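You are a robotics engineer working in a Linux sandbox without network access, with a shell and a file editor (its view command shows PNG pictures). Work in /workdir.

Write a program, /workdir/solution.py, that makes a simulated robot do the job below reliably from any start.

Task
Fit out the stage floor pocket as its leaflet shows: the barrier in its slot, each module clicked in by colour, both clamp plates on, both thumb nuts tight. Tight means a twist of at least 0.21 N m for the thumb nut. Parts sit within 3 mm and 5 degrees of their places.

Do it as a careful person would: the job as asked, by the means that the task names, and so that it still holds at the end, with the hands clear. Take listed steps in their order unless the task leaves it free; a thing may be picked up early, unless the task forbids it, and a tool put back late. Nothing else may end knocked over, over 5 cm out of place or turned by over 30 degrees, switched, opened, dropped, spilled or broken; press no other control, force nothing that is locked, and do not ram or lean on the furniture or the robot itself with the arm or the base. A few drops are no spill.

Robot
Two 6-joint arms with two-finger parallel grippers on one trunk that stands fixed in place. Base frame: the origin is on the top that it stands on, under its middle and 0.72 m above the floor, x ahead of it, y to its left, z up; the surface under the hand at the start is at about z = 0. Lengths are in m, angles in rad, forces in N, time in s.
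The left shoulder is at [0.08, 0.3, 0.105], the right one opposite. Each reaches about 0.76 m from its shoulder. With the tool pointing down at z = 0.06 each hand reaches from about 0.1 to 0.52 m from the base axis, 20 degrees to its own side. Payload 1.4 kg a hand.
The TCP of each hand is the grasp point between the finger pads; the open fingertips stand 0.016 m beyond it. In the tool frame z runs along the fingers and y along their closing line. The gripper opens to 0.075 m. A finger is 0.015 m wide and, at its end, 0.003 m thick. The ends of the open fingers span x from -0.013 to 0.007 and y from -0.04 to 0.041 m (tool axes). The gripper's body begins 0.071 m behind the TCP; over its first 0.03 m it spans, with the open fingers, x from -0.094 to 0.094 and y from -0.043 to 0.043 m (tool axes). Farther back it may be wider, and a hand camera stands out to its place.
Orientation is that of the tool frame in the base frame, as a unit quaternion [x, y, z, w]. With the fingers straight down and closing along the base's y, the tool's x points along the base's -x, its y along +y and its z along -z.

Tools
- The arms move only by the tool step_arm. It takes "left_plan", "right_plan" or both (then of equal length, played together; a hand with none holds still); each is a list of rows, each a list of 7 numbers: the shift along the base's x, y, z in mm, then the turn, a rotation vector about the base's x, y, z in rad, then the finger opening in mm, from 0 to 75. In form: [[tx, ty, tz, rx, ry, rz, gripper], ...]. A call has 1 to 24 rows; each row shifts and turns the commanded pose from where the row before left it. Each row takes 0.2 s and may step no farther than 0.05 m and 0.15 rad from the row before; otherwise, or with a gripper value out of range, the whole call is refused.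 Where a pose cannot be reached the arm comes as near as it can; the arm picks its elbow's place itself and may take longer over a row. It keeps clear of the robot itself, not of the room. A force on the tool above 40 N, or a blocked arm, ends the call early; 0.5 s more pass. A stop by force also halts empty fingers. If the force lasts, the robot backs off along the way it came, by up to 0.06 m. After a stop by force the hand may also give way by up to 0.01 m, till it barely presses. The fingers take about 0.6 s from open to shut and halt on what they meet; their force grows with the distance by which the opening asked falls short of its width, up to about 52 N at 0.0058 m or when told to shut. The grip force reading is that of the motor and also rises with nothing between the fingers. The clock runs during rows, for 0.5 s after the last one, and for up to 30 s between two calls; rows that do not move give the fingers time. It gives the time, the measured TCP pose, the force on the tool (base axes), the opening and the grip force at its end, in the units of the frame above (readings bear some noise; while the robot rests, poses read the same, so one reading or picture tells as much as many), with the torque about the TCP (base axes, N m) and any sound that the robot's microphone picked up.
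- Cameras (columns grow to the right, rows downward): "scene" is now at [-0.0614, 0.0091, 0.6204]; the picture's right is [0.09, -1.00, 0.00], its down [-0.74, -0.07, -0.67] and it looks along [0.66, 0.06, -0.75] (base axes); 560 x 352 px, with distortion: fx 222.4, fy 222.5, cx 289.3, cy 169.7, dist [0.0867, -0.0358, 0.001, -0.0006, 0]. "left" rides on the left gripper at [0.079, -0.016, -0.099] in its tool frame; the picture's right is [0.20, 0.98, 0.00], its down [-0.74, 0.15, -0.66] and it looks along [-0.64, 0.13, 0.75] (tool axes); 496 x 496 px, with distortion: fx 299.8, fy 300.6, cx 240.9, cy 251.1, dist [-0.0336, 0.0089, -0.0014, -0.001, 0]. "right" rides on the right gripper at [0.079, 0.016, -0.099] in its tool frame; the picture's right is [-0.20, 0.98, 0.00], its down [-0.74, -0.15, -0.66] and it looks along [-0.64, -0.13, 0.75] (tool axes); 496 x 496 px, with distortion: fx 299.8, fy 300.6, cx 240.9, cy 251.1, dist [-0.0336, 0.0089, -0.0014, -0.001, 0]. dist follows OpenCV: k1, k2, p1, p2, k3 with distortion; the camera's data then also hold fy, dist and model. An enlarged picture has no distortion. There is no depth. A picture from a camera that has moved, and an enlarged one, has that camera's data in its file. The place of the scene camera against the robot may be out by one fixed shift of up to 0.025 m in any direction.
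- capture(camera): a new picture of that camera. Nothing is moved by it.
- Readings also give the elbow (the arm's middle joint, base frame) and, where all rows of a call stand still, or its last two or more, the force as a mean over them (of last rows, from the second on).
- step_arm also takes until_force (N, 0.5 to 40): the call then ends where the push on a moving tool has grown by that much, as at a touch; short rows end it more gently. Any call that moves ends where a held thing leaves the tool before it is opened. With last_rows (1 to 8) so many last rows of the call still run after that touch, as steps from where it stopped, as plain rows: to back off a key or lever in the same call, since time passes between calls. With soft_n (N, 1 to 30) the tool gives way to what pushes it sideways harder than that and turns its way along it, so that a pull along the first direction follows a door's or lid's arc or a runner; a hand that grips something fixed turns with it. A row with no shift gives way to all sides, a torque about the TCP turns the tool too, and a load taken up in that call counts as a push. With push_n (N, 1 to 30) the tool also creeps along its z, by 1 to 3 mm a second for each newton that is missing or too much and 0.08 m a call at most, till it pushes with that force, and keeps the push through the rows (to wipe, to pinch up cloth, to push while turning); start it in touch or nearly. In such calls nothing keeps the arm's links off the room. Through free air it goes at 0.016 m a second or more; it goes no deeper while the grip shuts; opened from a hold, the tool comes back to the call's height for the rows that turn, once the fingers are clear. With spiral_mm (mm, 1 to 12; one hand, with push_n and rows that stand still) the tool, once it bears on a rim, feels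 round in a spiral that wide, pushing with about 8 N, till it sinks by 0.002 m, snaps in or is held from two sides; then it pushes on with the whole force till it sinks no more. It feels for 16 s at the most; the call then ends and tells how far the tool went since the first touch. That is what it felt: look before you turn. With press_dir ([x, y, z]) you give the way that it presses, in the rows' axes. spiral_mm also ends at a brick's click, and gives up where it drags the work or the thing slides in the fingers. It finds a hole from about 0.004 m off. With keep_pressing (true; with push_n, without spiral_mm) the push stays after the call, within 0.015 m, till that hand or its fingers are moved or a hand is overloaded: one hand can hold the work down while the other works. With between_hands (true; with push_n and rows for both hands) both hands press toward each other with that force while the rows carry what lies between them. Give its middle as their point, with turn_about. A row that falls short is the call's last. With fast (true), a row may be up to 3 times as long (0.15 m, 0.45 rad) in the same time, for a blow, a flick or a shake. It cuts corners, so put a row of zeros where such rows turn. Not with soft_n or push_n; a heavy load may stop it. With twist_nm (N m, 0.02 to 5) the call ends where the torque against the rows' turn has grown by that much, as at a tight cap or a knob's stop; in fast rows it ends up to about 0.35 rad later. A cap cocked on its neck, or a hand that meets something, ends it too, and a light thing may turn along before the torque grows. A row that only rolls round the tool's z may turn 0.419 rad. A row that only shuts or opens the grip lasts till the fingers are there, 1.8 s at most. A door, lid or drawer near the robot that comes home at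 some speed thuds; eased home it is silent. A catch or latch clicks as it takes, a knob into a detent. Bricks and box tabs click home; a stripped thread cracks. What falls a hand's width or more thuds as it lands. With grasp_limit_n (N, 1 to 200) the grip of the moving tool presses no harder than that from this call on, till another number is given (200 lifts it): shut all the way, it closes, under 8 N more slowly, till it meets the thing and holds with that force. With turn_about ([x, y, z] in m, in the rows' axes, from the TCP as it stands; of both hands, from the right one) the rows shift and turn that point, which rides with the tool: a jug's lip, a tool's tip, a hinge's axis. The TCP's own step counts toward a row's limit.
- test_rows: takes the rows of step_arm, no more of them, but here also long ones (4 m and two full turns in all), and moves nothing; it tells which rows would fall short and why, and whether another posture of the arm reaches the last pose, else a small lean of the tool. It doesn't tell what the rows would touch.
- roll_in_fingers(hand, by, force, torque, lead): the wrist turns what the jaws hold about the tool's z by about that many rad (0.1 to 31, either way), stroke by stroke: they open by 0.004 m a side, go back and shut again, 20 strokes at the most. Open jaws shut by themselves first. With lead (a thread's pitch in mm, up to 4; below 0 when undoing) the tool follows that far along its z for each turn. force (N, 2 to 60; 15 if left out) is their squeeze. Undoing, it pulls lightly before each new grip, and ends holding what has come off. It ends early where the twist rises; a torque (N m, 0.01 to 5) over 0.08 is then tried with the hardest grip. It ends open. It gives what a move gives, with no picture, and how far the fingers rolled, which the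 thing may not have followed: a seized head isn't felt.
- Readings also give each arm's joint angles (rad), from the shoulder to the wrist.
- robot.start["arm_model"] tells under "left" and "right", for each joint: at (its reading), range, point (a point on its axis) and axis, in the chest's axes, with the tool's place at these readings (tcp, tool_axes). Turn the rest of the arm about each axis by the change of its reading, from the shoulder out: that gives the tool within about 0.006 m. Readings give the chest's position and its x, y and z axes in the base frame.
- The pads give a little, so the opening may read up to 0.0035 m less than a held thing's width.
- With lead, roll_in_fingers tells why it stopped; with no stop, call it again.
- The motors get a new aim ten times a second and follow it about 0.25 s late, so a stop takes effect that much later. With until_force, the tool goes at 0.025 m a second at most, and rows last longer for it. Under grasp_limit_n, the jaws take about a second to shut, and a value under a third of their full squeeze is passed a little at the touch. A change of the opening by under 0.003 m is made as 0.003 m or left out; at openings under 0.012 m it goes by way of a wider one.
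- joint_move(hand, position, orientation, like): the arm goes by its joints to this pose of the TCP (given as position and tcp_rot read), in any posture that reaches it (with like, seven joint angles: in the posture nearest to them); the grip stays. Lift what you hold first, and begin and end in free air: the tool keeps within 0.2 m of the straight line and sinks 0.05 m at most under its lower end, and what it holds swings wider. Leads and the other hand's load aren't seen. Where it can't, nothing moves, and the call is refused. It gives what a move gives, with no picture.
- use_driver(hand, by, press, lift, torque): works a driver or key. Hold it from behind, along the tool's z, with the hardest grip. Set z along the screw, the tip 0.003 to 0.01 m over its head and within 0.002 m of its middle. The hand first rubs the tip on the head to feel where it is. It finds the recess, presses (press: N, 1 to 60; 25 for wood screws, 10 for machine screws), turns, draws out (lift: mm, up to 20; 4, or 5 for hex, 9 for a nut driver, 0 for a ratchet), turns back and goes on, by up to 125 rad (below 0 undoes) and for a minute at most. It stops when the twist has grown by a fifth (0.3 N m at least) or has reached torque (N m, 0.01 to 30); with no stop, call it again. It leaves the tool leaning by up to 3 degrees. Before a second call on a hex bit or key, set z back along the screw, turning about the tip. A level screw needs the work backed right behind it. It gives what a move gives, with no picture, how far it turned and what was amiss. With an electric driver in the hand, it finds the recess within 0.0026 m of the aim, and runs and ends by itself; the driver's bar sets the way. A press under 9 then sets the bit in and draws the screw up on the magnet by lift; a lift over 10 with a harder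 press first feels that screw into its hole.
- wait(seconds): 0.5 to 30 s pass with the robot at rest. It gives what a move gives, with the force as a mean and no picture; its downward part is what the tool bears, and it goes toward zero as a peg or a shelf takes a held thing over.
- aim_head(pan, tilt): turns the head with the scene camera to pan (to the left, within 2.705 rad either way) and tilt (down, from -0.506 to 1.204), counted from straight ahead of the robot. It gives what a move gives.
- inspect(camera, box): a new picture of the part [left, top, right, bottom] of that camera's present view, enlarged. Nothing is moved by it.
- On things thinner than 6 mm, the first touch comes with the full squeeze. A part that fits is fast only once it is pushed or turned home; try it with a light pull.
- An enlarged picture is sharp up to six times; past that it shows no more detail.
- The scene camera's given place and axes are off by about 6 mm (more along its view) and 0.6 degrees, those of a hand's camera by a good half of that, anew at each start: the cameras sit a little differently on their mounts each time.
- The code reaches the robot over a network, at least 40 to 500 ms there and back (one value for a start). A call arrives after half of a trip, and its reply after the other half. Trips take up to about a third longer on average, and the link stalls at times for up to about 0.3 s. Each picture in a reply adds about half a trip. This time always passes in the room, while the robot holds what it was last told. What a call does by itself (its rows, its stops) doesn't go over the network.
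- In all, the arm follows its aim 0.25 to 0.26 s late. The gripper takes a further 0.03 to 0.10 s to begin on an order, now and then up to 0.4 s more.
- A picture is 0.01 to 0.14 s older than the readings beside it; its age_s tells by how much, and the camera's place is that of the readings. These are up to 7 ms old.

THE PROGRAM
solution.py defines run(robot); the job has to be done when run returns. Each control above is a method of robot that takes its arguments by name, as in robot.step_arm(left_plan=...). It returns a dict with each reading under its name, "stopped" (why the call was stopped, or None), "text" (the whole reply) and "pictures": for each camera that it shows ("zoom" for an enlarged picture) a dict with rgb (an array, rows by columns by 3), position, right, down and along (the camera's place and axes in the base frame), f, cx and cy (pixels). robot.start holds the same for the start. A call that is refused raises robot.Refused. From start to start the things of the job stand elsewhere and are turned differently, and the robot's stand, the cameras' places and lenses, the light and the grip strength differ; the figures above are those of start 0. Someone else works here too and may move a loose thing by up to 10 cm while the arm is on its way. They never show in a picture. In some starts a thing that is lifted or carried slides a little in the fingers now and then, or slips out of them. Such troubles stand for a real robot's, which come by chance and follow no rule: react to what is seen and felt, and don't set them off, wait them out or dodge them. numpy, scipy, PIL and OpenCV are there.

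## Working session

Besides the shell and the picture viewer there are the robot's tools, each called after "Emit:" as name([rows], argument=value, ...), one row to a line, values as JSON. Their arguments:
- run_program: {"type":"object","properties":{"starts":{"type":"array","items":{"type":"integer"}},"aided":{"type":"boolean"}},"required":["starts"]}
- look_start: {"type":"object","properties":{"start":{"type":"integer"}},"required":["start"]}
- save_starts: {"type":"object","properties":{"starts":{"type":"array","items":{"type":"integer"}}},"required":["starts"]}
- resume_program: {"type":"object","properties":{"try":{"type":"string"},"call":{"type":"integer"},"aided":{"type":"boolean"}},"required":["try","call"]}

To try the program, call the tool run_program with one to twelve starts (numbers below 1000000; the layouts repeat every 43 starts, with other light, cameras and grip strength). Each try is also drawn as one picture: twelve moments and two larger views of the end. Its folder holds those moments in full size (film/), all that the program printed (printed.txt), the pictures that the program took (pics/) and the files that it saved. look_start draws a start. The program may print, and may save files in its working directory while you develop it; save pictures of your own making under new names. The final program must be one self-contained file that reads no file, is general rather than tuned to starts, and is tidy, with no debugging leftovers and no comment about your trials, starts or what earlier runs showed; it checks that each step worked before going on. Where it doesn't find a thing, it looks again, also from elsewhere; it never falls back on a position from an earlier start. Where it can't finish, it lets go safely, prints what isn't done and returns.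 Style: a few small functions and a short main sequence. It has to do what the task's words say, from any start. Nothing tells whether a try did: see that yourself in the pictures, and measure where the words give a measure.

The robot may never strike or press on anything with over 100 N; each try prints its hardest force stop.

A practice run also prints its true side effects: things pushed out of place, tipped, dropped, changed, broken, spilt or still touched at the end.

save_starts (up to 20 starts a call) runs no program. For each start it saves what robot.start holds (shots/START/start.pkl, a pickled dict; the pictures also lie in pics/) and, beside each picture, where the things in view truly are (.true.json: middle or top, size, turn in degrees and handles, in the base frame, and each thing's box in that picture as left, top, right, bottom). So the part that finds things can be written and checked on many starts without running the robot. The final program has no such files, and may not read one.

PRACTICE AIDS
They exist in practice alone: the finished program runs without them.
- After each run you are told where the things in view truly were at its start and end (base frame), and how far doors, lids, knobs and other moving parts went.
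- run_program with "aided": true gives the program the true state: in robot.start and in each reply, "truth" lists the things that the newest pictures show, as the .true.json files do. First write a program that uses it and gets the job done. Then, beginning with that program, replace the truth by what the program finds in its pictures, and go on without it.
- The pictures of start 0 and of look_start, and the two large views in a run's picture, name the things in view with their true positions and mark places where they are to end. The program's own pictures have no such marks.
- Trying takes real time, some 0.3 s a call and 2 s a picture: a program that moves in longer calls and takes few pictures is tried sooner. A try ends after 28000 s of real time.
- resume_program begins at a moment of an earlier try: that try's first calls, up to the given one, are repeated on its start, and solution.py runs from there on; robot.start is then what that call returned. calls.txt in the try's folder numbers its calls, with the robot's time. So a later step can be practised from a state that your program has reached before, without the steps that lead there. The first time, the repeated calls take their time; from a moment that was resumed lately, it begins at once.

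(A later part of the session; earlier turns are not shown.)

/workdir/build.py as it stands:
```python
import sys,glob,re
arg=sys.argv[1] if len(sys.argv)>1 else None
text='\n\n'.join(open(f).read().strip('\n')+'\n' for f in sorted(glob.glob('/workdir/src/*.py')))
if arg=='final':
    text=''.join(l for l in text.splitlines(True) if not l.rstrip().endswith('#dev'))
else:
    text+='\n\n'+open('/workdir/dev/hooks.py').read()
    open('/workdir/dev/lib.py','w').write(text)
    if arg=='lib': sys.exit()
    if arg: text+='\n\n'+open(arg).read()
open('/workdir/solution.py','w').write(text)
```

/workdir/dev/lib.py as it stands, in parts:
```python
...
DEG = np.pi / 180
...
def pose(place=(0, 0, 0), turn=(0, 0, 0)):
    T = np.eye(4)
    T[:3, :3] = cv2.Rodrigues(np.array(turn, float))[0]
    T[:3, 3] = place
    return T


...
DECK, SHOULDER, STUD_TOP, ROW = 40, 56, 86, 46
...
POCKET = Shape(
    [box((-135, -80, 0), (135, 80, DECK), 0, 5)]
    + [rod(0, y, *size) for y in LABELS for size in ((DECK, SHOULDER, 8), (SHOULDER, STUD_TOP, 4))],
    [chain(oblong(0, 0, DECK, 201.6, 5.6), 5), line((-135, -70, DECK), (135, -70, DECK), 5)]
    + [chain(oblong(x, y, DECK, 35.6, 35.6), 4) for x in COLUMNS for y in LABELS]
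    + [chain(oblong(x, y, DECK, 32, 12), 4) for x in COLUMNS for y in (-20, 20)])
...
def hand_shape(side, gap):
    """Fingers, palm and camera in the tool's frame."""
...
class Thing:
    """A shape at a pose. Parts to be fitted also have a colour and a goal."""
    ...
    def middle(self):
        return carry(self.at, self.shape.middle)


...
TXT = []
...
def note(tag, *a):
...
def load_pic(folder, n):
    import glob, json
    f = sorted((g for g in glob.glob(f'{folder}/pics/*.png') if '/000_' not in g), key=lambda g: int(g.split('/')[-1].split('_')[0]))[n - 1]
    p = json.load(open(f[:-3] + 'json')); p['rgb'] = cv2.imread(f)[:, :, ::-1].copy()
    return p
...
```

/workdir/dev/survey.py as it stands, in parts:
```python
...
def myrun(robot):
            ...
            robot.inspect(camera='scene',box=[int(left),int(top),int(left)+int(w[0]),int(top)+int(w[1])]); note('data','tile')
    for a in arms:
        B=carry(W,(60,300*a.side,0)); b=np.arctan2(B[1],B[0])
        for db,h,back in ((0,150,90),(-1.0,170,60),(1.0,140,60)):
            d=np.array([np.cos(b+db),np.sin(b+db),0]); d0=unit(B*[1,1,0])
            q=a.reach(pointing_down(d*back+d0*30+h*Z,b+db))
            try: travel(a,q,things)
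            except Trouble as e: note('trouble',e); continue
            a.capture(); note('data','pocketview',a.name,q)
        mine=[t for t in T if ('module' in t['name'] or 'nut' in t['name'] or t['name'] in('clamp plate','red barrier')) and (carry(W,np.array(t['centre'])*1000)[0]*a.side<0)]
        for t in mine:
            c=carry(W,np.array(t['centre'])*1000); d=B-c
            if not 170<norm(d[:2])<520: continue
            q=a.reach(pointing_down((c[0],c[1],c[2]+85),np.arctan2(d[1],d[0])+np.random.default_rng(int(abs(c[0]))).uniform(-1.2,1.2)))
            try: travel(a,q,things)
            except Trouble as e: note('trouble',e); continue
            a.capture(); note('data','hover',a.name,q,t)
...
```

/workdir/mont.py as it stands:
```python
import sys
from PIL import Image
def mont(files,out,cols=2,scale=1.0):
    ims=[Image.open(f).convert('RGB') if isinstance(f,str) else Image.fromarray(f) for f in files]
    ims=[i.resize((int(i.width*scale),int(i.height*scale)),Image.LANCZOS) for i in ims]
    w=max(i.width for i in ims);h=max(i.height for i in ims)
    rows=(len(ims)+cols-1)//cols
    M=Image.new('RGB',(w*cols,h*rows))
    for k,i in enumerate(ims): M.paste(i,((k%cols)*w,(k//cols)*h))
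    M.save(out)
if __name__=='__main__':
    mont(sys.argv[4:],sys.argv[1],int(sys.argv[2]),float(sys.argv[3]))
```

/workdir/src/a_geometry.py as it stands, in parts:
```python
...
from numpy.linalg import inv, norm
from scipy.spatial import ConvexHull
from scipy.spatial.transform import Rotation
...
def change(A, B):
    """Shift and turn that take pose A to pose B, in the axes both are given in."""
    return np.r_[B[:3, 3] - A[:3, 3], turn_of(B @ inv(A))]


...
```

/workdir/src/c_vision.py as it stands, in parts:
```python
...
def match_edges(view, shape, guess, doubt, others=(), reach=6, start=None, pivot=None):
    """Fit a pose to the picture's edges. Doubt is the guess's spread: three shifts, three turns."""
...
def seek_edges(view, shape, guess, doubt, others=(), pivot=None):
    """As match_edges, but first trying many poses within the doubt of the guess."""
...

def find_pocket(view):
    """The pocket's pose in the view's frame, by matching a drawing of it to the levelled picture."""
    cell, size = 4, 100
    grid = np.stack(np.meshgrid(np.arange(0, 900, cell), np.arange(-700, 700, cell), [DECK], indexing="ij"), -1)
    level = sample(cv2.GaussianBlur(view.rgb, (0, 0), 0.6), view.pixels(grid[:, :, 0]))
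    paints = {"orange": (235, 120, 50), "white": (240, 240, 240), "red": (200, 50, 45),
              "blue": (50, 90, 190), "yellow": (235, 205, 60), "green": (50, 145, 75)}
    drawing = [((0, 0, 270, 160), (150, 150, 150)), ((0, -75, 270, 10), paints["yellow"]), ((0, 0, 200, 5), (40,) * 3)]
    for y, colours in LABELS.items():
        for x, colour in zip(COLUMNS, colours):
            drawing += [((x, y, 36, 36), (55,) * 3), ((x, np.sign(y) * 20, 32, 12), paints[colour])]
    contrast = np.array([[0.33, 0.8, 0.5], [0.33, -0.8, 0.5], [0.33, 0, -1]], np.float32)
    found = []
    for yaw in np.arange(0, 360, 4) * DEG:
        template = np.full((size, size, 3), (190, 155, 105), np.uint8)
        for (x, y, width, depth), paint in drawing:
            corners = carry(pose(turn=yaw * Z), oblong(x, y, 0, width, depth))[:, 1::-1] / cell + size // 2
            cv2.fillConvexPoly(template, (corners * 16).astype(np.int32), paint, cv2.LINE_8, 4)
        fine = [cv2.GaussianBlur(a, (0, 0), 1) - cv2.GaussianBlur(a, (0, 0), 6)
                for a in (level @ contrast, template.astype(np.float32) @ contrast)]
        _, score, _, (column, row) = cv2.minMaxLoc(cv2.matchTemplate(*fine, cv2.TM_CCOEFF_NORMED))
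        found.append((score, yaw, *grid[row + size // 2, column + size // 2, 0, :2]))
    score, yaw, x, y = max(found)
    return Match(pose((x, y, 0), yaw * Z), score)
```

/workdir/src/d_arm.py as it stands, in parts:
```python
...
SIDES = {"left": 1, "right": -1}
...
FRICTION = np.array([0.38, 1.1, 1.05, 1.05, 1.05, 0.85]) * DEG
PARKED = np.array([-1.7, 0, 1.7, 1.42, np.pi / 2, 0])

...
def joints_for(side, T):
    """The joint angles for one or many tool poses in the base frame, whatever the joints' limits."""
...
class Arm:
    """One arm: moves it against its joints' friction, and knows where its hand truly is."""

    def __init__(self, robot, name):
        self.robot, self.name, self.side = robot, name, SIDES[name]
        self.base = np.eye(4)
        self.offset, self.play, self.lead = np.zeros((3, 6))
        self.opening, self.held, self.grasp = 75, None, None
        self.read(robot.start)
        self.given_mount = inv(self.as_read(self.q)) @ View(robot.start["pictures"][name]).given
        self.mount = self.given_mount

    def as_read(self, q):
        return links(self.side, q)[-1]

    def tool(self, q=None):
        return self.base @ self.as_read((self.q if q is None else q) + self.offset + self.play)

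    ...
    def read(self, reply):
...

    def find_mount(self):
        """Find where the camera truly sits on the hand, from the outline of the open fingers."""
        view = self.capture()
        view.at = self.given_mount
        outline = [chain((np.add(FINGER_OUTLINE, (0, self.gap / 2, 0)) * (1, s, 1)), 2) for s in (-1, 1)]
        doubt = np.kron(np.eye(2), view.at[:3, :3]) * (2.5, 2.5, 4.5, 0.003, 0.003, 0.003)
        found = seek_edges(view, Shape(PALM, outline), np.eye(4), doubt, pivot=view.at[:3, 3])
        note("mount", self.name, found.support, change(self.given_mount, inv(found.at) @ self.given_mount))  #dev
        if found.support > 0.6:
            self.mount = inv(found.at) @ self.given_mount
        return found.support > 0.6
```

Emit:
run_program(starts=[0,2,3,5,7,9,11,12,14,15], aided=true)

```text
start 0: the program ran to its end; ended at 98 s after 51 calls; force stops 0; side effects: none; picture: runs/009_start0/film.png
truly, at the start (base frame, m): red barrier middle [0.245, 0.191, 0.027], turned -102.0 degrees; clamp plate middle [0.433, 0.407, 0.02], turned -95.0 degrees; clamp plate middle [0.461, -0.213, 0.02], turned -90.0 degrees; red audio module middle [0.177, -0.195, 0.017], turned -16.0 degrees; blue audio module middle [0.14, 0.238, 0.017], turned -103.0 degrees; yellow audio module middle [0.221, 0.343, 0.023], turned -49.0 degrees; green audio module middle [0.223, -0.058, 0.017], turned -171.0 degrees; orange power module middle [0.314, 0.319, 0.023], turned -128.0 degrees; white power module middle [0.272, -0.128, 0.017], turned 121.0 degrees; white power module middle [0.356, 0.392, 0.023], turned -74.0 degrees; orange power module middle [0.334, -0.099, 0.023], turned -100.0 degrees; thumb nut middle [0.286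, -0.287, 0.009], turned -169.0 degrees; batten rest middle [0.461, -0.213, 0.008], turned -90.0 degrees; batten rest middle [0.433, 0.407, 0.008], turned -95.0 degrees; slotted block middle [0.245, 0.191, 0.01], turned -102.0 degrees; floor pocket middle [0.38, 0.1, 0.043], turned -90.0 degrees
truly, at the end (base frame, m): red barrier middle [0.245, 0.191, 0.027], turned -102.0 degrees; clamp plate middle [0.433, 0.407, 0.02], turned -95.0 degrees; red audio module middle [0.177, -0.195, 0.017], turned -16.0 degrees; yellow audio module middle [0.221, 0.343, 0.023], turned -49.0 degrees; green audio module middle [0.223, -0.058, 0.017], turned -171.0 degrees; orange power module middle [0.314, 0.319, 0.023], turned -128.0 degrees; white power module middle [0.272, -0.128, 0.017], turned 121.0 degrees; white power module middle [0.356, 0.392, 0.023], turned -74.0 degrees; orange power module middle [0.334, -0.099, 0.023], turned -100.0 degrees; thumb nut middle [0.253, 0.472, 0.009], turned 85.0 degrees; thumb nut middle [0.286, -0.287, 0.009], turned -169.0 degrees
cpu 3

start 2: the program ran to its end; ended at 122 s after 56 calls; force stops 0; side effects: none; picture: runs/009_start2/film.png
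truly, at the start (base frame, m): red barrier middle [0.219, 0.118, 0.027], turned -80.0 degrees; clamp plate middle [0.465, 0.415, 0.02], turned -88.0 degrees; clamp plate middle [0.547, -0.162, 0.02], turned -76.0 degrees; red audio module middle [0.079, -0.084, 0.017], turned -38.0 degrees; blue audio module middle [0.159, 0.304, 0.017], turned 141.0 degrees; yellow audio module middle [0.23, 0.399, 0.017], turned -3.0 degrees; green audio module middle [0.17, -0.064, 0.017], turned 2.0 degrees; orange power module middle [0.39, 0.338, 0.017], turned -4.0 degrees; white power module middle [0.42, -0.18, 0.023], turned -97.0 degrees; white power module middle [0.282, 0.295, 0.017], turned -66.0 degrees; orange power module middle [0.246, -0.077, 0.023], turned -88.0 degrees; thumb nut middle [0.339, 0.39, 0.009], turned 74.0 degrees; thumb nut middle [0.261, -0.132, 0.009], turned 177.0 degrees; batten rest middle [0.465, 0.415, 0.008], turned -88.0 degrees; floor pocket middle [0.38, 0.1, 0.043], turned -90.0 degrees; batten rest middle [0.547, -0.162, 0.008], turned -76.0 degrees
truly, at the end (base frame, m): red barrier middle [0.219, 0.118, 0.027], turned -80.0 degrees; clamp plate middle [0.465, 0.415, 0.02], turned -88.0 degrees; red audio module middle [0.079, -0.084, 0.017], turned -38.0 degrees; yellow audio module middle [0.23, 0.399, 0.017], turned -3.0 degrees; green audio module middle [0.17, -0.064, 0.017], turned 2.0 degrees; orange power module middle [0.39, 0.338, 0.017], turned -4.0 degrees; white power module middle [0.282, 0.295, 0.017], turned -66.0 degrees; orange power module middle [0.246, -0.077, 0.023], turned -88.0 degrees; thumb nut middle [0.339, 0.39, 0.009], turned 74.0 degrees; thumb nut middle [0.261, -0.132, 0.009], turned 177.0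 degrees
cpu 3

start 3: the program ran to its end; ended at 125 s after 54 calls; force stops 0; side effects: none; picture: runs/009_start3/film.png
truly, at the start (base frame, m): red barrier middle [0.209, -0.01, 0.027], turned -78.0 degrees; clamp plate middle [0.468, 0.277, 0.02], turned -89.0 degrees; clamp plate middle [0.433, -0.325, 0.02], turned -89.0 degrees; red audio module middle [0.303, -0.297, 0.017], turned 69.0 degrees; blue audio module middle [0.21, 0.161, 0.017], turned 37.0 degrees; yellow audio module middle [0.23, 0.31, 0.023], turned -61.0 degrees; green audio module middle [0.196, -0.198, 0.017], turned -58.0 degrees; orange power module middle [0.26, 0.229, 0.017], turned 5.0 degrees; white power module middle [0.367, -0.286, 0.023], turned -78.0 degrees; white power module middle [0.328, 0.259, 0.017], turned -103.0 degrees; orange power module middle [0.366, -0.187, 0.017], turned -118.0 degrees; thumb nut middle [0.25, 0.374, 0.009], turned 119.0 degrees; thumb nut middle [0.191, -0.353, 0.009], turned 124.0 degrees; batten rest middle [0.433, -0.325, 0.008], turned -89.0 degrees; batten rest middle [0.468, 0.277, 0.008], turned -89.0 degrees; floor pocket middle [0.38, 0.0, 0.043], turned -90.0 degrees
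truly, at the end (base frame, m): red barrier middle [0.209, -0.01, 0.027], turned -78.0 degrees; clamp plate middle [0.468, 0.277, 0.02], turned -89.0 degrees; red audio module middle [0.303, -0.297, 0.017], turned 69.0 degrees; yellow audio module middle [0.23, 0.31, 0.023], turned -61.0 degrees; green audio module middle [0.196, -0.198, 0.017], turned -58.0 degrees; white power module middle [0.367, -0.286, 0.023], turned -78.0 degrees; white power module middle [0.328, 0.259, 0.017], turned -103.0 degrees; orange power module middle [0.366, -0.187, 0.017], turned -118.0 degrees; thumb nut middle [0.25, 0.374, 0.009], turned 119.0 degrees; thumb nut middle [0.191, -0.353, 0.009], turned 124.0 degrees
cpu 3

start 5: the program ran to its end; ended at 133 s after 55 calls; force stops 0; side effects: none; picture: runs/009_start5/film.png
truly, at the start (base frame, m): red barrier middle [0.231, 0.018, 0.027], turned -93.0 degrees; clamp plate middle [0.455, 0.29, 0.02], turned -90.0 degrees; clamp plate middle [0.464, -0.321, 0.02], turned -97.0 degrees; red audio module middle [0.321, -0.383, 0.017], turned 101.0 degrees; blue audio module middle [0.178, 0.162, 0.017], turned 26.0 degrees; yellow audio module middle [0.195, 0.253, 0.017], turned 3.0 degrees; green audio module middle [0.3, -0.215, 0.017], turned -5.0 degrees; orange power module middle [0.319, 0.204, 0.023], turned -109.0 degrees; white power module middle [0.381, -0.298, 0.023], turned -97.0 degrees; white power module middle [0.359, 0.28, 0.017], turned -70.0 degrees; orange power module middle [0.377, -0.206, 0.017], turned -59.0 degrees; thumb nut middle [0.299, 0.341, 0.009], turned 23.0 degrees; thumb nut middle [0.308, -0.321, 0.009], turned -13.0 degrees; batten rest middle [0.455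, 0.29, 0.008], turned -90.0 degrees; batten rest middle [0.464, -0.321, 0.008], turned -97.0 degrees; floor pocket middle [0.38, 0.0, 0.043], turned -90.0 degrees
truly, at the end (base frame, m): red barrier middle [0.231, 0.018, 0.027], turned -93.0 degrees; clamp plate middle [0.455, 0.29, 0.02], turned -90.0 degrees; red audio module middle [0.321, -0.383, 0.017], turned 101.0 degrees; green audio module middle [0.3, -0.215, 0.017], turned -5.0 degrees; orange power module middle [0.319, 0.204, 0.023], turned -109.0 degrees; white power module middle [0.381, -0.298, 0.023], turned -97.0 degrees; white power module middle [0.359, 0.28, 0.017], turned -70.0 degrees; orange power module middle [0.377, -0.206, 0.017], turned -59.0 degrees; thumb nut middle [0.299, 0.341, 0.009], turned 23.0 degrees; thumb nut middle [0.308, -0.321, 0.009], turned -13.0 degrees
cpu 3

start 7: the program ran to its end; ended at 84 s after 45 calls; force stops 0; side effects: none; picture: runs/009_start7/film.png
truly, at the start (base frame, m): red barrier middle [0.241, 0.166, 0.027], turned -91.0 degrees; clamp plate middle [0.518, 0.474, 0.02], turned -90.0 degrees; clamp plate middle [0.45, -0.14, 0.02], turned -86.0 degrees; red audio module middle [0.119, 0.009, 0.017], turned -87.0 degrees; blue audio module middle [0.167, 0.229, 0.017], turned 158.0 degrees; yellow audio module middle [0.186, 0.47, 0.017], turned 128.0 degrees; green audio module middle [0.199, -0.047, 0.017], turned -114.0 degrees; orange power module middle [0.236, 0.348, 0.017], turned 171.0 degrees; white power module middle [0.298, -0.037, 0.017], turned -19.0 degrees; orange power module middle [0.277, 0.027, 0.023], turned -66.0 degrees; thumb nut middle [0.29, -0.172, 0.009], turned 68.0 degrees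; floor pocket middle [0.38, 0.2, 0.043], turned -90.0 degrees; batten rest middle [0.45, -0.14, 0.008], turned -86.0 degrees; slotted block middle [0.241, 0.166, 0.01], turned -91.0 degrees; batten rest middle [0.518, 0.474, 0.008], turned -90.0 degrees; floor pocket leaflet middle [0.679, 0.241, 0.133], turned -92.0 degrees
truly, at the end (base frame, m): red barrier middle [0.241, 0.166, 0.027], turned -91.0 degrees; clamp plate middle [0.518, 0.474, 0.02], turned -90.0 degrees; clamp plate middle [0.45, -0.14, 0.02], turned -86.0 degrees; red audio module middle [0.119, 0.009, 0.017], turned -87.0 degrees; blue audio module middle [0.167, 0.229, 0.017], turned 158.0 degrees; yellow audio module middle [0.186, 0.47, 0.017], turned 128.0 degrees; green audio module middle [0.199, -0.047, 0.017], turned -114.0 degrees; orange power module middle [0.236, 0.348, 0.017], turned 171.0 degrees; white power module middle [0.298, -0.037, 0.017], turned -19.0 degrees; white power module middle [0.25, 0.472, 0.017], turned -103.0 degrees; orange power module middle [0.277, 0.027, 0.023], turned -66.0 degrees; thumb nut middle [0.329, 0.584, 0.009], turned -117.0 degrees; thumb nut middle [0.29, -0.172, 0.009], turned 68.0 degrees; slotted block middle [0.241, 0.166, 0.01], turned -91.0 degrees; floor pocket middle [0.38, 0.2, 0.043], turned -90.0 degrees; batten rest middle [0.45, -0.14, 0.008], turned -86.0 degrees
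Traceback (most recent call last):
  File "solution.py", line 656, in run
    try: f(Counted(robot))
         ~^^^^^^^^^^^^^^^^
  File "solution.py", line 715, in myrun
    travel(a,PARKED,things)
    ~~~~~~^^^^^^^^^^^^^^^^^
  File "solution.py", line 611, in travel
    path = route(arm, arm.q, goal, things)
  File "solution.py", line 605, in route
    raise Trouble("there is no free way")
<run_path>.Trouble: there is no free way

cpu 4

start 9: the program ran to its end; ended at 115 s after 53 calls; force stops 0; side effects: none; picture: runs/009_start9/film.png
truly, at the start (base frame, m): red barrier middle [0.306, -0.257, 0.027], turned -56.0 degrees; clamp plate middle [0.243, 0.126, 0.02], turned -47.0 degrees; clamp plate middle [0.684, -0.319, 0.02], turned -48.0 degrees; red audio module middle [0.41, -0.496, 0.017], turned -84.0 degrees; blue audio module middle [0.205, -0.108, 0.017], turned 144.0 degrees; yellow audio module middle [0.069, -0.154, 0.017], turned -6.0 degrees; green audio module middle [0.382, -0.407, 0.017], turned -84.0 degrees; orange power module middle [0.274, -0.011, 0.017], turned -62.0 degrees; white power module middle [0.524, -0.448, 0.017], turned -155.0 degrees; white power module middle [0.172, -0.169, 0.017], turned 53.0 degrees; orange power module middle [0.505, -0.366, 0.017], turned 178.0 degrees; thumb nut middle [0.209, 0.059, 0.009], turned -25.0 degrees; thumb nut middle [0.619, -0.472, 0.009], turned 112.0 degrees; batten rest middle [0.243, 0.126, 0.008], turned -47.0 degrees; slotted block middle [0.306, -0.257, 0.01], turned -56.0 degrees; floor pocket leaflet middle [0.62, 0.008, 0.133], turned -55.0 degrees
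truly, at the end (base frame, m): red barrier middle [0.306, -0.257, 0.027], turned -56.0 degrees; clamp plate middle [0.243, 0.126, 0.02], turned -47.0 degrees; blue audio module middle [0.205, -0.108, 0.017], turned 144.0 degrees; yellow audio module middle [0.069, -0.154, 0.017], turned -6.0 degrees; orange power module middle [0.274, -0.011, 0.017], turned -62.0 degrees; white power module middle [0.524, -0.448, 0.017], turned -155.0 degrees; white power module middle [0.172, -0.169, 0.017], turned 53.0 degrees; orange power module middle [0.505, -0.366, 0.017], turned 178.0 degrees; thumb nut middle [0.209, 0.059, 0.009], turned -25.0 degrees; thumb nut middle [0.619, -0.472, 0.009], turned 112.0 degrees; slotted block middle [0.306, -0.257, 0.01], turned -56.0 degrees
cpu 3

start 11: the program ran to its end; ended at 136 s after 58 calls; force stops 0; side effects: none; picture: runs/009_start11/film.png
truly, at the start (base frame, m): red barrier middle [0.201, 0.003, 0.027], turned -109.0 degrees; clamp plate middle [0.462, 0.336, 0.02], turned -118.0 degrees; clamp plate middle [0.46, -0.298, 0.02], turned -90.0 degrees; red audio module middle [0.242, -0.298, 0.017], turned 64.0 degrees; blue audio module middle [0.203, 0.158, 0.017], turned -121.0 degrees; yellow audio module middle [0.228, 0.226, 0.017], turned -119.0 degrees; green audio module middle [0.255, -0.212, 0.017], turned -119.0 degrees; orange power module middle [0.304, 0.193, 0.017], turned 143.0 degrees; white power module middle [0.388, -0.298, 0.017], turned 122.0 degrees; white power module middle [0.268, 0.293, 0.017], turned 171.0 degrees; orange power module middle [0.369, -0.199, 0.017], turned -39.0 degrees; thumb nut middle [0.276, 0.353, 0.009], turned 70.0 degrees; thumb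 nut middle [0.323, -0.311, 0.009], turned -78.0 degrees; batten rest middle [0.46, -0.298, 0.008], turned -90.0 degrees; batten rest middle [0.462, 0.336, 0.008], turned -118.0 degrees; floor pocket middle [0.38, 0.0, 0.043], turned -90.0 degrees
truly, at the end (base frame, m): red barrier middle [0.201, 0.003, 0.027], turned -109.0 degrees; clamp plate middle [0.462, 0.336, 0.02], turned -118.0 degrees; red audio module middle [0.242, -0.298, 0.017], turned 64.0 degrees; yellow audio module middle [0.228, 0.226, 0.017], turned -119.0 degrees; green audio module middle [0.255, -0.212, 0.017], turned -119.0 degrees; orange power module middle [0.304, 0.193, 0.017], turned 143.0 degrees; white power module middle [0.388, -0.298, 0.017], turned 122.0 degrees; white power module middle [0.268, 0.293, 0.017], turned 171.0 degrees; orange power module middle [0.369, -0.199, 0.017], turned -39.0 degrees; thumb nut middle [0.276, 0.353, 0.009], turned 70.0 degrees; thumb nut middle [0.323, -0.311, 0.009], turned -78.0 degrees
cpu 3

start 12: the program ran to its end; ended at 118 s after 55 calls; force stops 0; side effects: none; picture: runs/009_start12/film.png
truly, at the start (base frame, m): red barrier middle [0.215, -0.01, 0.027], turned -96.0 degrees; clamp plate middle [0.443, 0.341, 0.02], turned -83.0 degrees; clamp plate middle [0.523, -0.316, 0.02], turned -114.0 degrees; red audio module middle [0.126, -0.16, 0.017], turned -165.0 degrees; blue audio module middle [0.216, 0.16, 0.017], turned 40.0 degrees; yellow audio module middle [0.186, 0.257, 0.017], turned 146.0 degrees; green audio module middle [0.26, -0.2, 0.017], turned 38.0 degrees; orange power module middle [0.337, 0.174, 0.017], turned 164.0 degrees; white power module middle [0.399, -0.219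, 0.017], turned -85.0 degrees; white power module middle [0.261, 0.257, 0.023], turned -55.0 degrees; orange power module middle [0.34, -0.204, 0.017], turned 77.0 degrees; thumb nut middle [0.326, 0.267, 0.009], turned 120.0 degrees; thumb nut middle [0.286, -0.36, 0.009], turned -19.0 degrees; batten rest middle [0.443, 0.341, 0.008], turned -83.0 degrees; batten rest middle [0.523, -0.316, 0.008], turned -114.0 degrees; floor pocket middle [0.38, 0.0, 0.043], turned -90.0 degrees
truly, at the end (base frame, m): red barrier middle [0.215, -0.01, 0.027], turned -96.0 degrees; clamp plate middle [0.443, 0.341, 0.02], turned -83.0 degrees; red audio module middle [0.126, -0.16, 0.017], turned -165.0 degrees; yellow audio module middle [0.186, 0.257, 0.017], turned 146.0 degrees; green audio module middle [0.26, -0.2, 0.017], turned 38.0 degrees; orange power module middle [0.337, 0.174, 0.017], turned 164.0 degrees; white power module middle [0.261, 0.257, 0.023], turned -55.0 degrees; orange power module middle [0.34, -0.204, 0.017], turned 77.0 degrees; thumb nut middle [0.326, 0.267, 0.009], turned 120.0 degrees; thumb nut middle [0.286, -0.36, 0.009], turned -19.0 degrees
cpu 3

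start 14: the program ran to its end; ended at 132 s after 59 calls; force stops 0; side effects: none; picture: runs/009_start14/film.png
truly, at the start (base frame, m): red barrier middle [0.253, -0.003, 0.027], turned -83.0 degrees; clamp plate middle [0.484, 0.325, 0.02], turned -68.0 degrees; clamp plate middle [0.46, -0.314, 0.02], turned -97.0 degrees; red audio module middle [0.243, -0.26, 0.017], turned -86.0 degrees; blue audio module middle [0.146, 0.1, 0.017], turned -76.0 degrees; yellow audio module middle [0.207, 0.153, 0.023], turned -55.0 degrees; green audio module middle [0.263, -0.187, 0.017], turned 126.0 degrees; orange power module middle [0.262, 0.227, 0.017], turned 17.0 degrees; white power module middle [0.304, -0.287, 0.023], turned -101.0 degrees; white power module middle [0.361, 0.24, 0.023], turned -81.0 degrees; orange power module middle [0.369, -0.204, 0.017], turned -85.0 degrees; thumb nut middle [0.339, 0.399, 0.009], turned 52.0 degrees; thumb nut middle [0.387, -0.263, 0.009], turned 76.0 degrees; batten rest middle [0.46, -0.314, 0.008], turned -97.0 degrees; batten rest middle [0.484, 0.325, 0.008], turned -68.0 degrees; floor pocket middle [0.38, 0.0, 0.043], turned -90.0 degrees
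truly, at the end (base frame, m): red barrier middle [0.253, -0.003, 0.027], turned -83.0 degrees; clamp plate middle [0.484, 0.325, 0.02], turned -68.0 degrees; clamp plate middle [0.46, -0.314, 0.02], turned -97.0 degrees; red audio module middle [0.243, -0.26, 0.017], turned -86.0 degrees; green audio module middle [0.263, -0.187, 0.017], turned 126.0 degrees; orange power module middle [0.262, 0.227, 0.017], turned 17.0 degrees; white power module middle [0.304, -0.287, 0.023], turned -101.0 degrees; white power module middle [0.361, 0.24, 0.023], turned -81.0 degrees; orange power module middle [0.369, -0.204, 0.017], turned -85.0 degrees; thumb nut middle [0.339, 0.399, 0.009], turned 52.0 degrees; thumb nut middle [0.387, -0.263, 0.009], turned 76.0 degrees
cpu 3

start 15: the program ran to its end; ended at 120 s after 55 calls; force stops 0; side effects: none; picture: runs/009_start15/film.png
truly, at the start (base frame, m): red barrier middle [0.206, 0.022, 0.027], turned -109.0 degrees; clamp plate middle [0.534, 0.31, 0.02], turned -113.0 degrees; clamp plate middle [0.455, -0.29, 0.02], turned -90.0 degrees; red audio module middle [0.266, -0.342, 0.017], turned 86.0 degrees; blue audio module middle [0.233, 0.198, 0.017], turned -18.0 degrees; yellow audio module middle [0.173, 0.204, 0.023], turned -91.0 degrees; green audio module middle [0.212, -0.142, 0.017], turned 73.0 degrees; orange power module middle [0.297, 0.252, 0.017], turned -82.0 degrees; white power module middle [0.303, -0.263, 0.017], turned 155.0 degrees; white power module middle [0.379, 0.226, 0.023], turned -78.0 degrees; orange power module middle [0.279, -0.176, 0.017], turned -178.0 degrees; thumb nut middle [0.249, 0.338, 0.009], turned -61.0 degrees; thumb nut middle [0.383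, -0.362, 0.009], turned -21.0 degrees; batten rest middle [0.455, -0.29, 0.008], turned -90.0 degrees; batten rest middle [0.534, 0.31, 0.008], turned -113.0 degrees; floor pocket middle [0.38, 0.0, 0.043], turned -90.0 degrees
truly, at the end (base frame, m): red barrier middle [0.206, 0.022, 0.027], turned -109.0 degrees; clamp plate middle [0.534, 0.31, 0.02], turned -113.0 degrees; clamp plate middle [0.455, -0.29, 0.02], turned -90.0 degrees; red audio module middle [0.266, -0.342, 0.017], turned 86.0 degrees; blue audio module middle [0.233, 0.198, 0.017], turned -18.0 degrees; yellow audio module middle [0.173, 0.204, 0.023], turned -91.0 degrees; green audio module middle [0.212, -0.142, 0.017], turned 73.0 degrees; orange power module middle [0.297, 0.252, 0.017], turned -82.0 degrees; white power module middle [0.303, -0.263, 0.017], turned 155.0 degrees; white power module middle [0.379, 0.226, 0.023], turned -78.0 degrees; orange power module middle [0.279, -0.176, 0.017], turned -178.0 degrees; thumb nut middle [0.249, 0.338, 0.009], turned -61.0 degrees; thumb nut middle [0.383, -0.362, 0.009], turned -21.0 degrees
cpu 3
```

```bash
cd /workdir
grep -h -E "reply|trouble" runs/009_*/notes.txt | cut -c1-200; tail -3 runs/009_start7/notes.txt; cat > dev/data.py <<'E'
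from lib import *
import glob,json
FOLDERS=sorted(glob.glob('/workdir/runs/009_start*'),key=lambda f:int(f.split('start')[-1]))
def load(F):
    L=pickle.load(open(F+'/log.pkl','rb')); s=int(F.split('start')[-1]); S=pickle.load(open(f'/workdir/shots/{s}/start.pkl','rb'))
    D=dict(s=s,S=S,F=F,tiles=[],views=[],truth={})
    view=None
    def add(T):
        for t in T or []: D['truth'][(t['name'],round(t['centre'][0],2),round(t['centre'][1],2))]=t
    for e in L:
        if e[0]=='view': view=e; add(e[4])
        if e[0]=='data':
            if e[2]=='scene': D['scene']=load_pic(F,e[1]); D['P']=e[4]; add(e[3])
            elif e[2]=='tile': D['tiles'].append(load_pic(F,e[1]))
            else: D['views'].append(dict(kind=e[2],arm=e[3],goal=e[4],t=e[5] if len(e)>5 else None,pic=load_pic(F,e[1]),**view[3]))
    D['truth']=list(D['truth'].values())
    p=[t for t in D['truth'] if t['name']=='floor pocket'][0]
    D['Ptrue']=pose((p['centre'][0]*1000,p['centre'][1]*1000,0),p['yaw']*DEG*Z)
    return D
E
python3 build.py lib; python3 - <<'E'
import sys;sys.path[:0]=['/workdir/dev','/workdir']
from data import *
from mont import mont
D=load(FOLDERS[3]); print([len(load(F)['truth']) for F in FOLDERS])
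mont([v['pic']['rgb'] for v in D['views']][:15],'/workdir/pics/m.png',5,.62)
E
```

```text
44 p20 92s reply right None ["right hand out of reach, approached as far as the arm can: row 18 (row 18: the arm would meet the robot's body; short by 0.017 m and 0.017 rad)"]
44 p20 92s trouble the arm was stopped on its way
45 p23 84s trouble there is no free way
45 p23 84s trouble there is no free way
45 p23 84s trouble there is no free way
45 p23 84s trouble there is no free way
45 p23 84s trouble there is no free way
45 p23 84s trouble there is no free way
45 p23 84s trouble there is no free way
[18, 18, 18, 18, 18, 18, 18, 18, 18, 18]
```

View /workdir/pics/m.png

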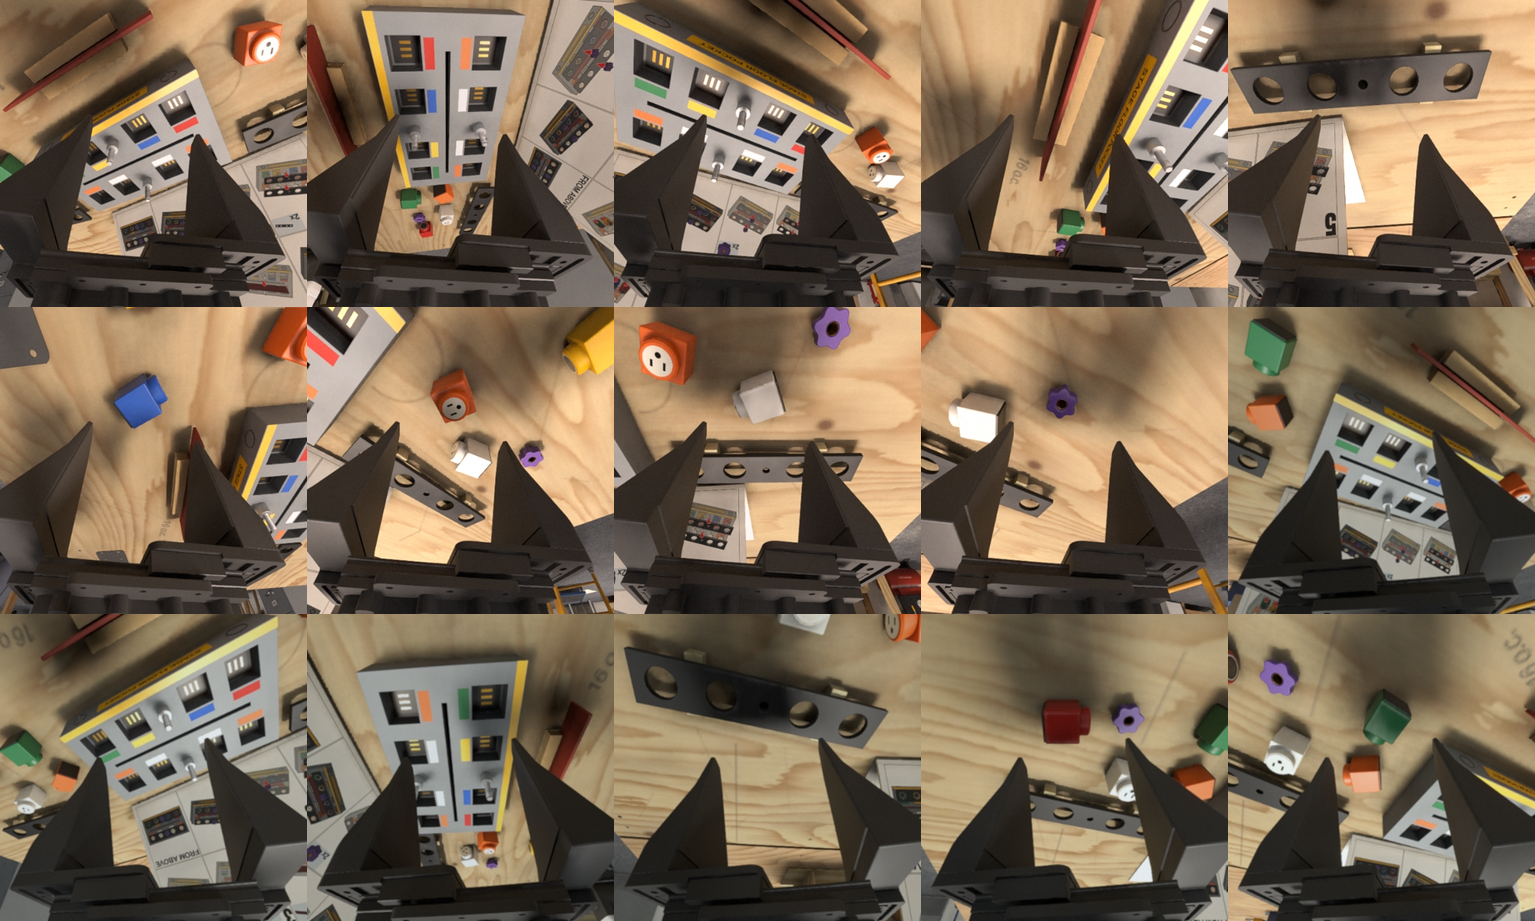

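```bash
cd /workdir && python3 - <<'E'
p='/workdir/src/a_geometry.py'; s=open(p).read()
s=s.replace("from scipy.spatial import ConvexHull","from scipy.optimize import least_squares, linear_sum_assignment\nfrom scipy.spatial import ConvexHull")
open(p,'w').write(s)
p='/workdir/src/d_arm.py'; s=open(p).read()
s=s.replace('''PARKED =''','''OFFSET_DOUBT = np.r_[15, 15, np.full(6, 2.5 * DEG)]
PLAY_DOUBT = np.r_[1, 1, 1, np.full(3, 0.3 * DEG)]
PARKED =''')
s=s.replace('''    def __init__(self, robot, name):
        self.robot, self.name, self.side = robot, name, SIDES[name]
        self.base = np.eye(4)
''','''    def __init__(self, robot, name, base):
        self.robot, self.name, self.side = robot, name, SIDES[name]
        self.base = self.rough_base = base
        self.sightings, self.spread = [], np.diag(OFFSET_DOUBT ** 2)
''')
s=s.replace('''    def find_mount(self):''','''    def body(self):
        return Thing(hand_shape(self.side, round(self.gap)), self.tool())

    def camera_if(self, errors, q):
        return pose((*errors[:2], 0)) @ self.rough_base @ self.as_read(q + errors[2:]) @ self.mount

    def errors(self):
        return np.r_[(self.base - self.rough_base)[:2, 3], self.offset]

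    def doubt(self):
        """How far the camera's pose may be out, as the root of its covariance."""
        errors = self.errors()
        rate = np.array([change(self.camera_if(errors, self.q), self.camera_if(errors + 1e-4 * e, self.q))
                         for e in np.eye(8)]).T / 1e-4
        return np.linalg.cholesky(rate @ self.spread @ rate.T + np.diag(PLAY_DOUBT ** 2))

    def learn(self, camera):
        """Take the camera's true pose: refit the joints' offsets to all such poses, and call the rest play."""
        self.sightings = [(q, at) for q, at in self.sightings if np.abs(q - self.q).max() > 0.25][-20:]
        self.sightings.append((self.q, camera))

        def misses(errors):
            return np.concatenate([errors / OFFSET_DOUBT] + [
                change(self.camera_if(errors, q), at) / PLAY_DOUBT for q, at in self.sightings])

        fit = least_squares(misses, self.errors(), x_scale=OFFSET_DOUBT, loss="soft_l1", f_scale=2, max_nfev=8)
        self.base, self.offset = pose((*fit.x[:2], 0)) @ self.rough_base, fit.x[2:]
        self.spread = inv(fit.jac.T @ fit.jac)
        self.play = joints_for(self.side, inv(self.base) @ camera @ inv(self.mount)) - self.q - self.offset

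    def find_mount(self):''')
open(p,'w').write(s)
p='/workdir/src/c_vision.py'; s=open(p).read()
s=s.replace('''def find_pocket(view):
    """The pocket's pose in the view's frame, by matching a drawing of it to the levelled picture."""
    cell, size = 4, 100
    grid = np.stack(np.meshgrid(np.arange(0, 900, cell), np.arange(-700, 700, cell), [DECK], indexing="ij"), -1)
''','''def find_pocket(view, middle, reach, yaws):
    """The pocket's pose in the view's frame, by matching a drawing of it to the levelled picture."""
    cell, size = 4, 100
    steps = np.arange(-reach - 200, reach + 200, cell)
    grid = np.stack(np.meshgrid(middle[0] + steps, middle[1] + steps, [DECK], indexing="ij"), -1)
''').replace("for yaw in np.arange(0, 360, 4) * DEG:","for yaw in yaws:")
open(p,'w').write(s)
E
cat > src/f_find.py <<'E'
# ---------------------------------------------------------------- finding things

def sight_pocket(arm, view, others):
    """Fit the pocket to a hand camera's picture, and so learn where that hand truly is."""
    others = others + [arm.body()]
    eye = view.at[:3, 3]
    if not arm.sightings:
        rough = find_pocket(view, (0, 0), 70, np.arange(-9, 10, 3) * DEG).at
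        doubt = np.r_[4, 4, 7, np.array([2.5, 2.5, 1.5]) * DEG]
        found = seek_edges(view, POCKET, rough, doubt, others)
    elif len(arm.sightings) < 3:
        found = seek_edges(view, POCKET, np.eye(4), arm.doubt(), others, eye)
    else:
        found = match_edges(view, POCKET, np.eye(4), arm.doubt(), others, 7, pivot=eye)
    note("pocket", arm.name, found.support, found.count, change(view.at, inv(found.at) @ view.at) * [1, 1, 1, 57, 57, 57])  #dev
    if found.support < 0.6 or found.count < 60:
        return False
    view.at = inv(found.at) @ view.at
    arm.learn(view.at)
    return True
E
cat >> dev/data.py <<'E'
class Replay:
    def __init__(self,S): self.start=S; self.next=None
    def capture(self,camera): return {'pictures':{camera:self.next or self.start['pictures'][camera]}}
def arms_of(D):
    R=Replay(D['S']); arms={n:Arm(R,n,inv(D['P'])) for n in SIDES}
    for a in arms.values(): a.find_mount()
    return R,arms
def replay_view(R,a,v):
    R.next=v['pic']; a.q=v['q']; a.play=np.zeros(6); return a.capture()
E
cat > dev/t11.py <<'E'
import sys;sys.path[:0]=['/workdir/dev','/workdir']
from data import *
for F in FOLDERS:
    D=load(F); R,arms=arms_of(D); TXT.clear()
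    for v in D['views']:
        if v['kind']!='pocketview': continue
        a=arms[v['arm']]; view=replay_view(R,a,v); t=time.time(); sight_pocket(a,view,[])
        print(D['s'],TXT[-1][15:].replace('  ',' '),'play',(a.play/DEG).round(1),round(time.time()-t,1))
E
python3 build.py lib; python3 dev/t11.py | sed 's/  */ /g'
```

```text
0 left 0.00 0 [-18.5 23.33 0. 0. 0. -2.98] play [0. 0. 0. 0. 0. 0.] 0.0
0 left 0.00 0 [-6. 22. 0. 0. -0. -0.] play [0. 0. 0. 0. 0. 0.] 0.0
0 left 0.00 0 [-6. 22. 0. -0. -0. -0.] play [0. 0. 0. 0. 0. 0.] 0.0
0 right 0.00 0 [-1.55 -7.74 0. -0. -0. -5.97] play [0. 0. 0. 0. 0. 0.] 0.0
0 right 0.00 0 [-11.32 4.24 0. 0. 0. -5.97] play [0. 0. 0. 0. 0. 0.] 0.0
0 right 0.00 0 [10.83 -1.66 0. 0. -0. -5.97] play [0. 0. 0. 0. 0. 0.] 0.0
2 left 0.00 0 [-10. -2. 0. -0. 0. -0.] play [0. 0. 0. 0. 0. 0.] 0.0
2 left 0.00 0 [-6. -2. 0. 0. 0. 0.] play [0. 0. 0. 0. 0. 0.] 0.0
2 left 0.00 0 [-10. -6. 0. 0. 0. -0.] play [0. 0. 0. 0. 0. 0.] 0.0
2 right 0.00 0 [ 2. -14. 0. -0. 0. -0.] play [0. 0. 0. 0. 0. 0.] 0.0
2 right 0.00 0 [ -2. -14. 0. -0. -0. 0.] play [0. 0. 0. 0. 0. 0.] 0.0
2 right 0.00 0 [ 6. -6. 0. 0. -0. 0.] play [0. 0. 0. 0. 0. 0.] 0.0
3 left 0.00 0 [-22. -6. 0. -0. 0. 0.] play [0. 0. 0. 0. 0. 0.] 0.0
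3 left 0.00 0 [-22. -2. 0. 0. 0. 0.] play [0. 0. 0. 0. 0. 0.] 0.0
3 left 0.00 0 [-30.73 -6.01 0. 0. 0. -2.98] play [0. 0. 0. 0. 0. 0.] 0.1
3 right 0.00 0 [-14.52 -12.13 0. 0. -0. -2.98] play [0. 0. 0. 0. 0. 0.] 0.0
3 right 0.00 0 [-22.6 -8.06 0. -0. -0. -2.98] play [0. 0. 0. 0. 0. 0.] 0.0
3 right 0.00 0 [-10.97 -9.81 0. 0. -0. -2.98] play [0. 0. 0. 0. 0. 0.] 0.0
5 left 0.00 0 [-10. 2. 0. -0. 0. 0.] play [0. 0. 0. 0. 0. 0.] 0.0
5 left 0.00 0 [-5.05 -6.93 0. 0. -0. 2.98] play [0. 0. 0. 0. 0. 0.] 0.0
5 left 0.00 0 [-6. -2. 0. 0. -0. 0.] play [0. 0. 0. 0. 0. 0.] 0.0
5 right 0.00 0 [22. -6. 0. -0. 0. 0.] play [0. 0. 0. 0. 0. 0.] 0.0
5 right 0.00 0 [ 18. -10. 0. -0. -0. -0.] play [0. 0. 0. 0. 0. 0.] 0.0
5 right 0.00 0 [ 20.84 -11.64 0. 0. -0. -2.98] play [0. 0. 0. 0. 0. 0.] 0.0
7 left 0.00 0 [-20.16 1.28 0. -0. 0. -2.98] play [0. 0. 0. 0. 0. 0.] 0.0
7 left 0.00 0 [-6. 2. 0. -0. 0. 0.] play [0. 0. 0. 0. 0. 0.] 0.0
7 left 0.00 0 [-16.52 -6.27 0. -0. 0. -2.98] play [0. 0. 0. 0. 0. 0.] 0.0
7 right 0.00 0 [ 10. -10. 0. 0. 0. -0.] play [0. 0. 0. 0. 0. 0.] 0.0
7 right 0.00 0 [ 2. -14. 0. 0. -0. 0.] play [0. 0. 0. 0. 0. 0.] 0.0
7 right 0.00 0 [ 5.62 -16.29 0. 0. -0. -2.98] play [0. 0. 0. 0. 0. 0.] 0.0
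9 left 0.00 0 [-10. 2. 0. -0. 0. -0.] play [0. 0. 0. 0. 0. 0.] 0.0
9 left 0.00 0 [-6. 6. 0. 0. -0. -0.] play [0. 0. 0. 0. 0. 0.] 0.0
9 left 0.00 0 [-6. 2. 0. -0. 0. -0.] play [0. 0. 0. 0. 0. 0.] 0.0
9 right 0.00 0 [-6. 14. 0. 0. 0. -0.] play [0. 0. 0. 0. 0. 0.] 0.0
9 right 0.00 0 [-6. 18. 0. 0. -0. -0.] play [0. 0. 0. 0. 0. 0.] 0.0
9 right 0.00 0 [-6. 14. 0. 0. 0. -0.] play [0. 0. 0. 0. 0. 0.] 0.0
11 left 0.00 0 [-18. 2. 0. -0. -0. 0.] play [0. 0. 0. 0. 0. 0.] 0.0
11 left 0.00 0 [-22. 2. 0. 0. 0. 0.] play [0. 0. 0. 0. 0. 0.] 0.0
11 left 0.00 0 [-18. 2. 0. 0. -0. -0.] play [0. 0. 0. 0. 0. 0.] 0.0
11 right 0.00 0 [-35.27 -12.69 0. 0. -0. -5.97] play [0. 0. 0. 0. 0. 0.] 0.0
11 right 0.00 0 [-39.15 -0.7 0. 0. 0. -5.97] play [0. 0. 0. 0. 0. 0.] 0.0
11 right 0.00 0 [-19.45 -13.55 0. 0. -0. -2.98] play [0. 0. 0. 0. 0. 0.] 0.0
12 left 0.00 0 [54.22 -2.37 0. 0. -0. 2.98] play [0. 0. 0. 0. 0. 0.] 0.0
12 left 0.00 0 [50. 2. 0. 0. -0. -0.] play [0. 0. 0. 0. 0. 0.] 0.0
12 left 0.00 0 [54.16 5.63 0. 0. 0. 2.98] play [0. 0. 0. 0. 0. 0.] 0.1
12 right 0.00 0 [14. 2. 0. 0. -0. 0.] play [0. 0. 0. 0. 0. 0.] 0.0
12 right 0.00 0 [14. 2. 0. 0. -0. -0.] play [0. 0. 0. 0. 0. 0.] 0.0
12 right 0.00 0 [14.62 11.04 0. -0. -0. 2.98] play [0. 0. 0. 0. 0. 0.] 0.0
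14 left 0.00 0 [ -1.01 -12.8 0. 0. 0. 2.98] play [0. 0. 0. 0. 0. 0.] 0.0
14 left 0.00 0 [ -4.27 -15.26 0. 0. 0. 2.98] play [0. 0. 0. 0. 0. 0.] 0.0
14 left 0.00 0 [ 2.67 -8.53 0. -0. -0. 2.98] play [0. 0. 0. 0. 0. 0.] 0.0
14 right 0.00 0 [ 2.22 0.56 0. 0. -0. 2.98] play [0. 0. 0. 0. 0. 0.] 0.0
14 right 0.00 0 [-1.52 -7.1 0. 0. 0. 2.98] play [0. 0. 0. 0. 0. 0.] 0.0
14 right 0.00 0 [-4.99 1.94 0. 0. 0. 2.98] play [0. 0. 0. 0. 0. 0.] 0.0
15 left 0.00 0 [-39.3 5.94 0. 0. -0. -5.97] play [0. 0. 0. 0. 0. 0.] 0.0
15 left 0.00 0 [-27.17 4.45 0. -0. -0. -2.98] play [0. 0. 0. 0. 0. 0.] 0.0
15 left 0.00 0 [-34.76 -6.35 0. 0. 0. -5.97] play [0. 0. 0. 0. 0. 0.] 0.0
15 right 0.00 0 [ 22. -10. 0. -0. -0. -0.] play [0. 0. 0. 0. 0. 0.] 0.0
15 right 0.00 0 [26.8 -9.58 0. -0. -0. 2.98] play [0. 0. 0. 0. 0. 0.] 0.0
15 right 0.00 0 [26. -2. 0. 0. 0. -0.] play [0. 0. 0. 0. 0. 0.] 0.0
```

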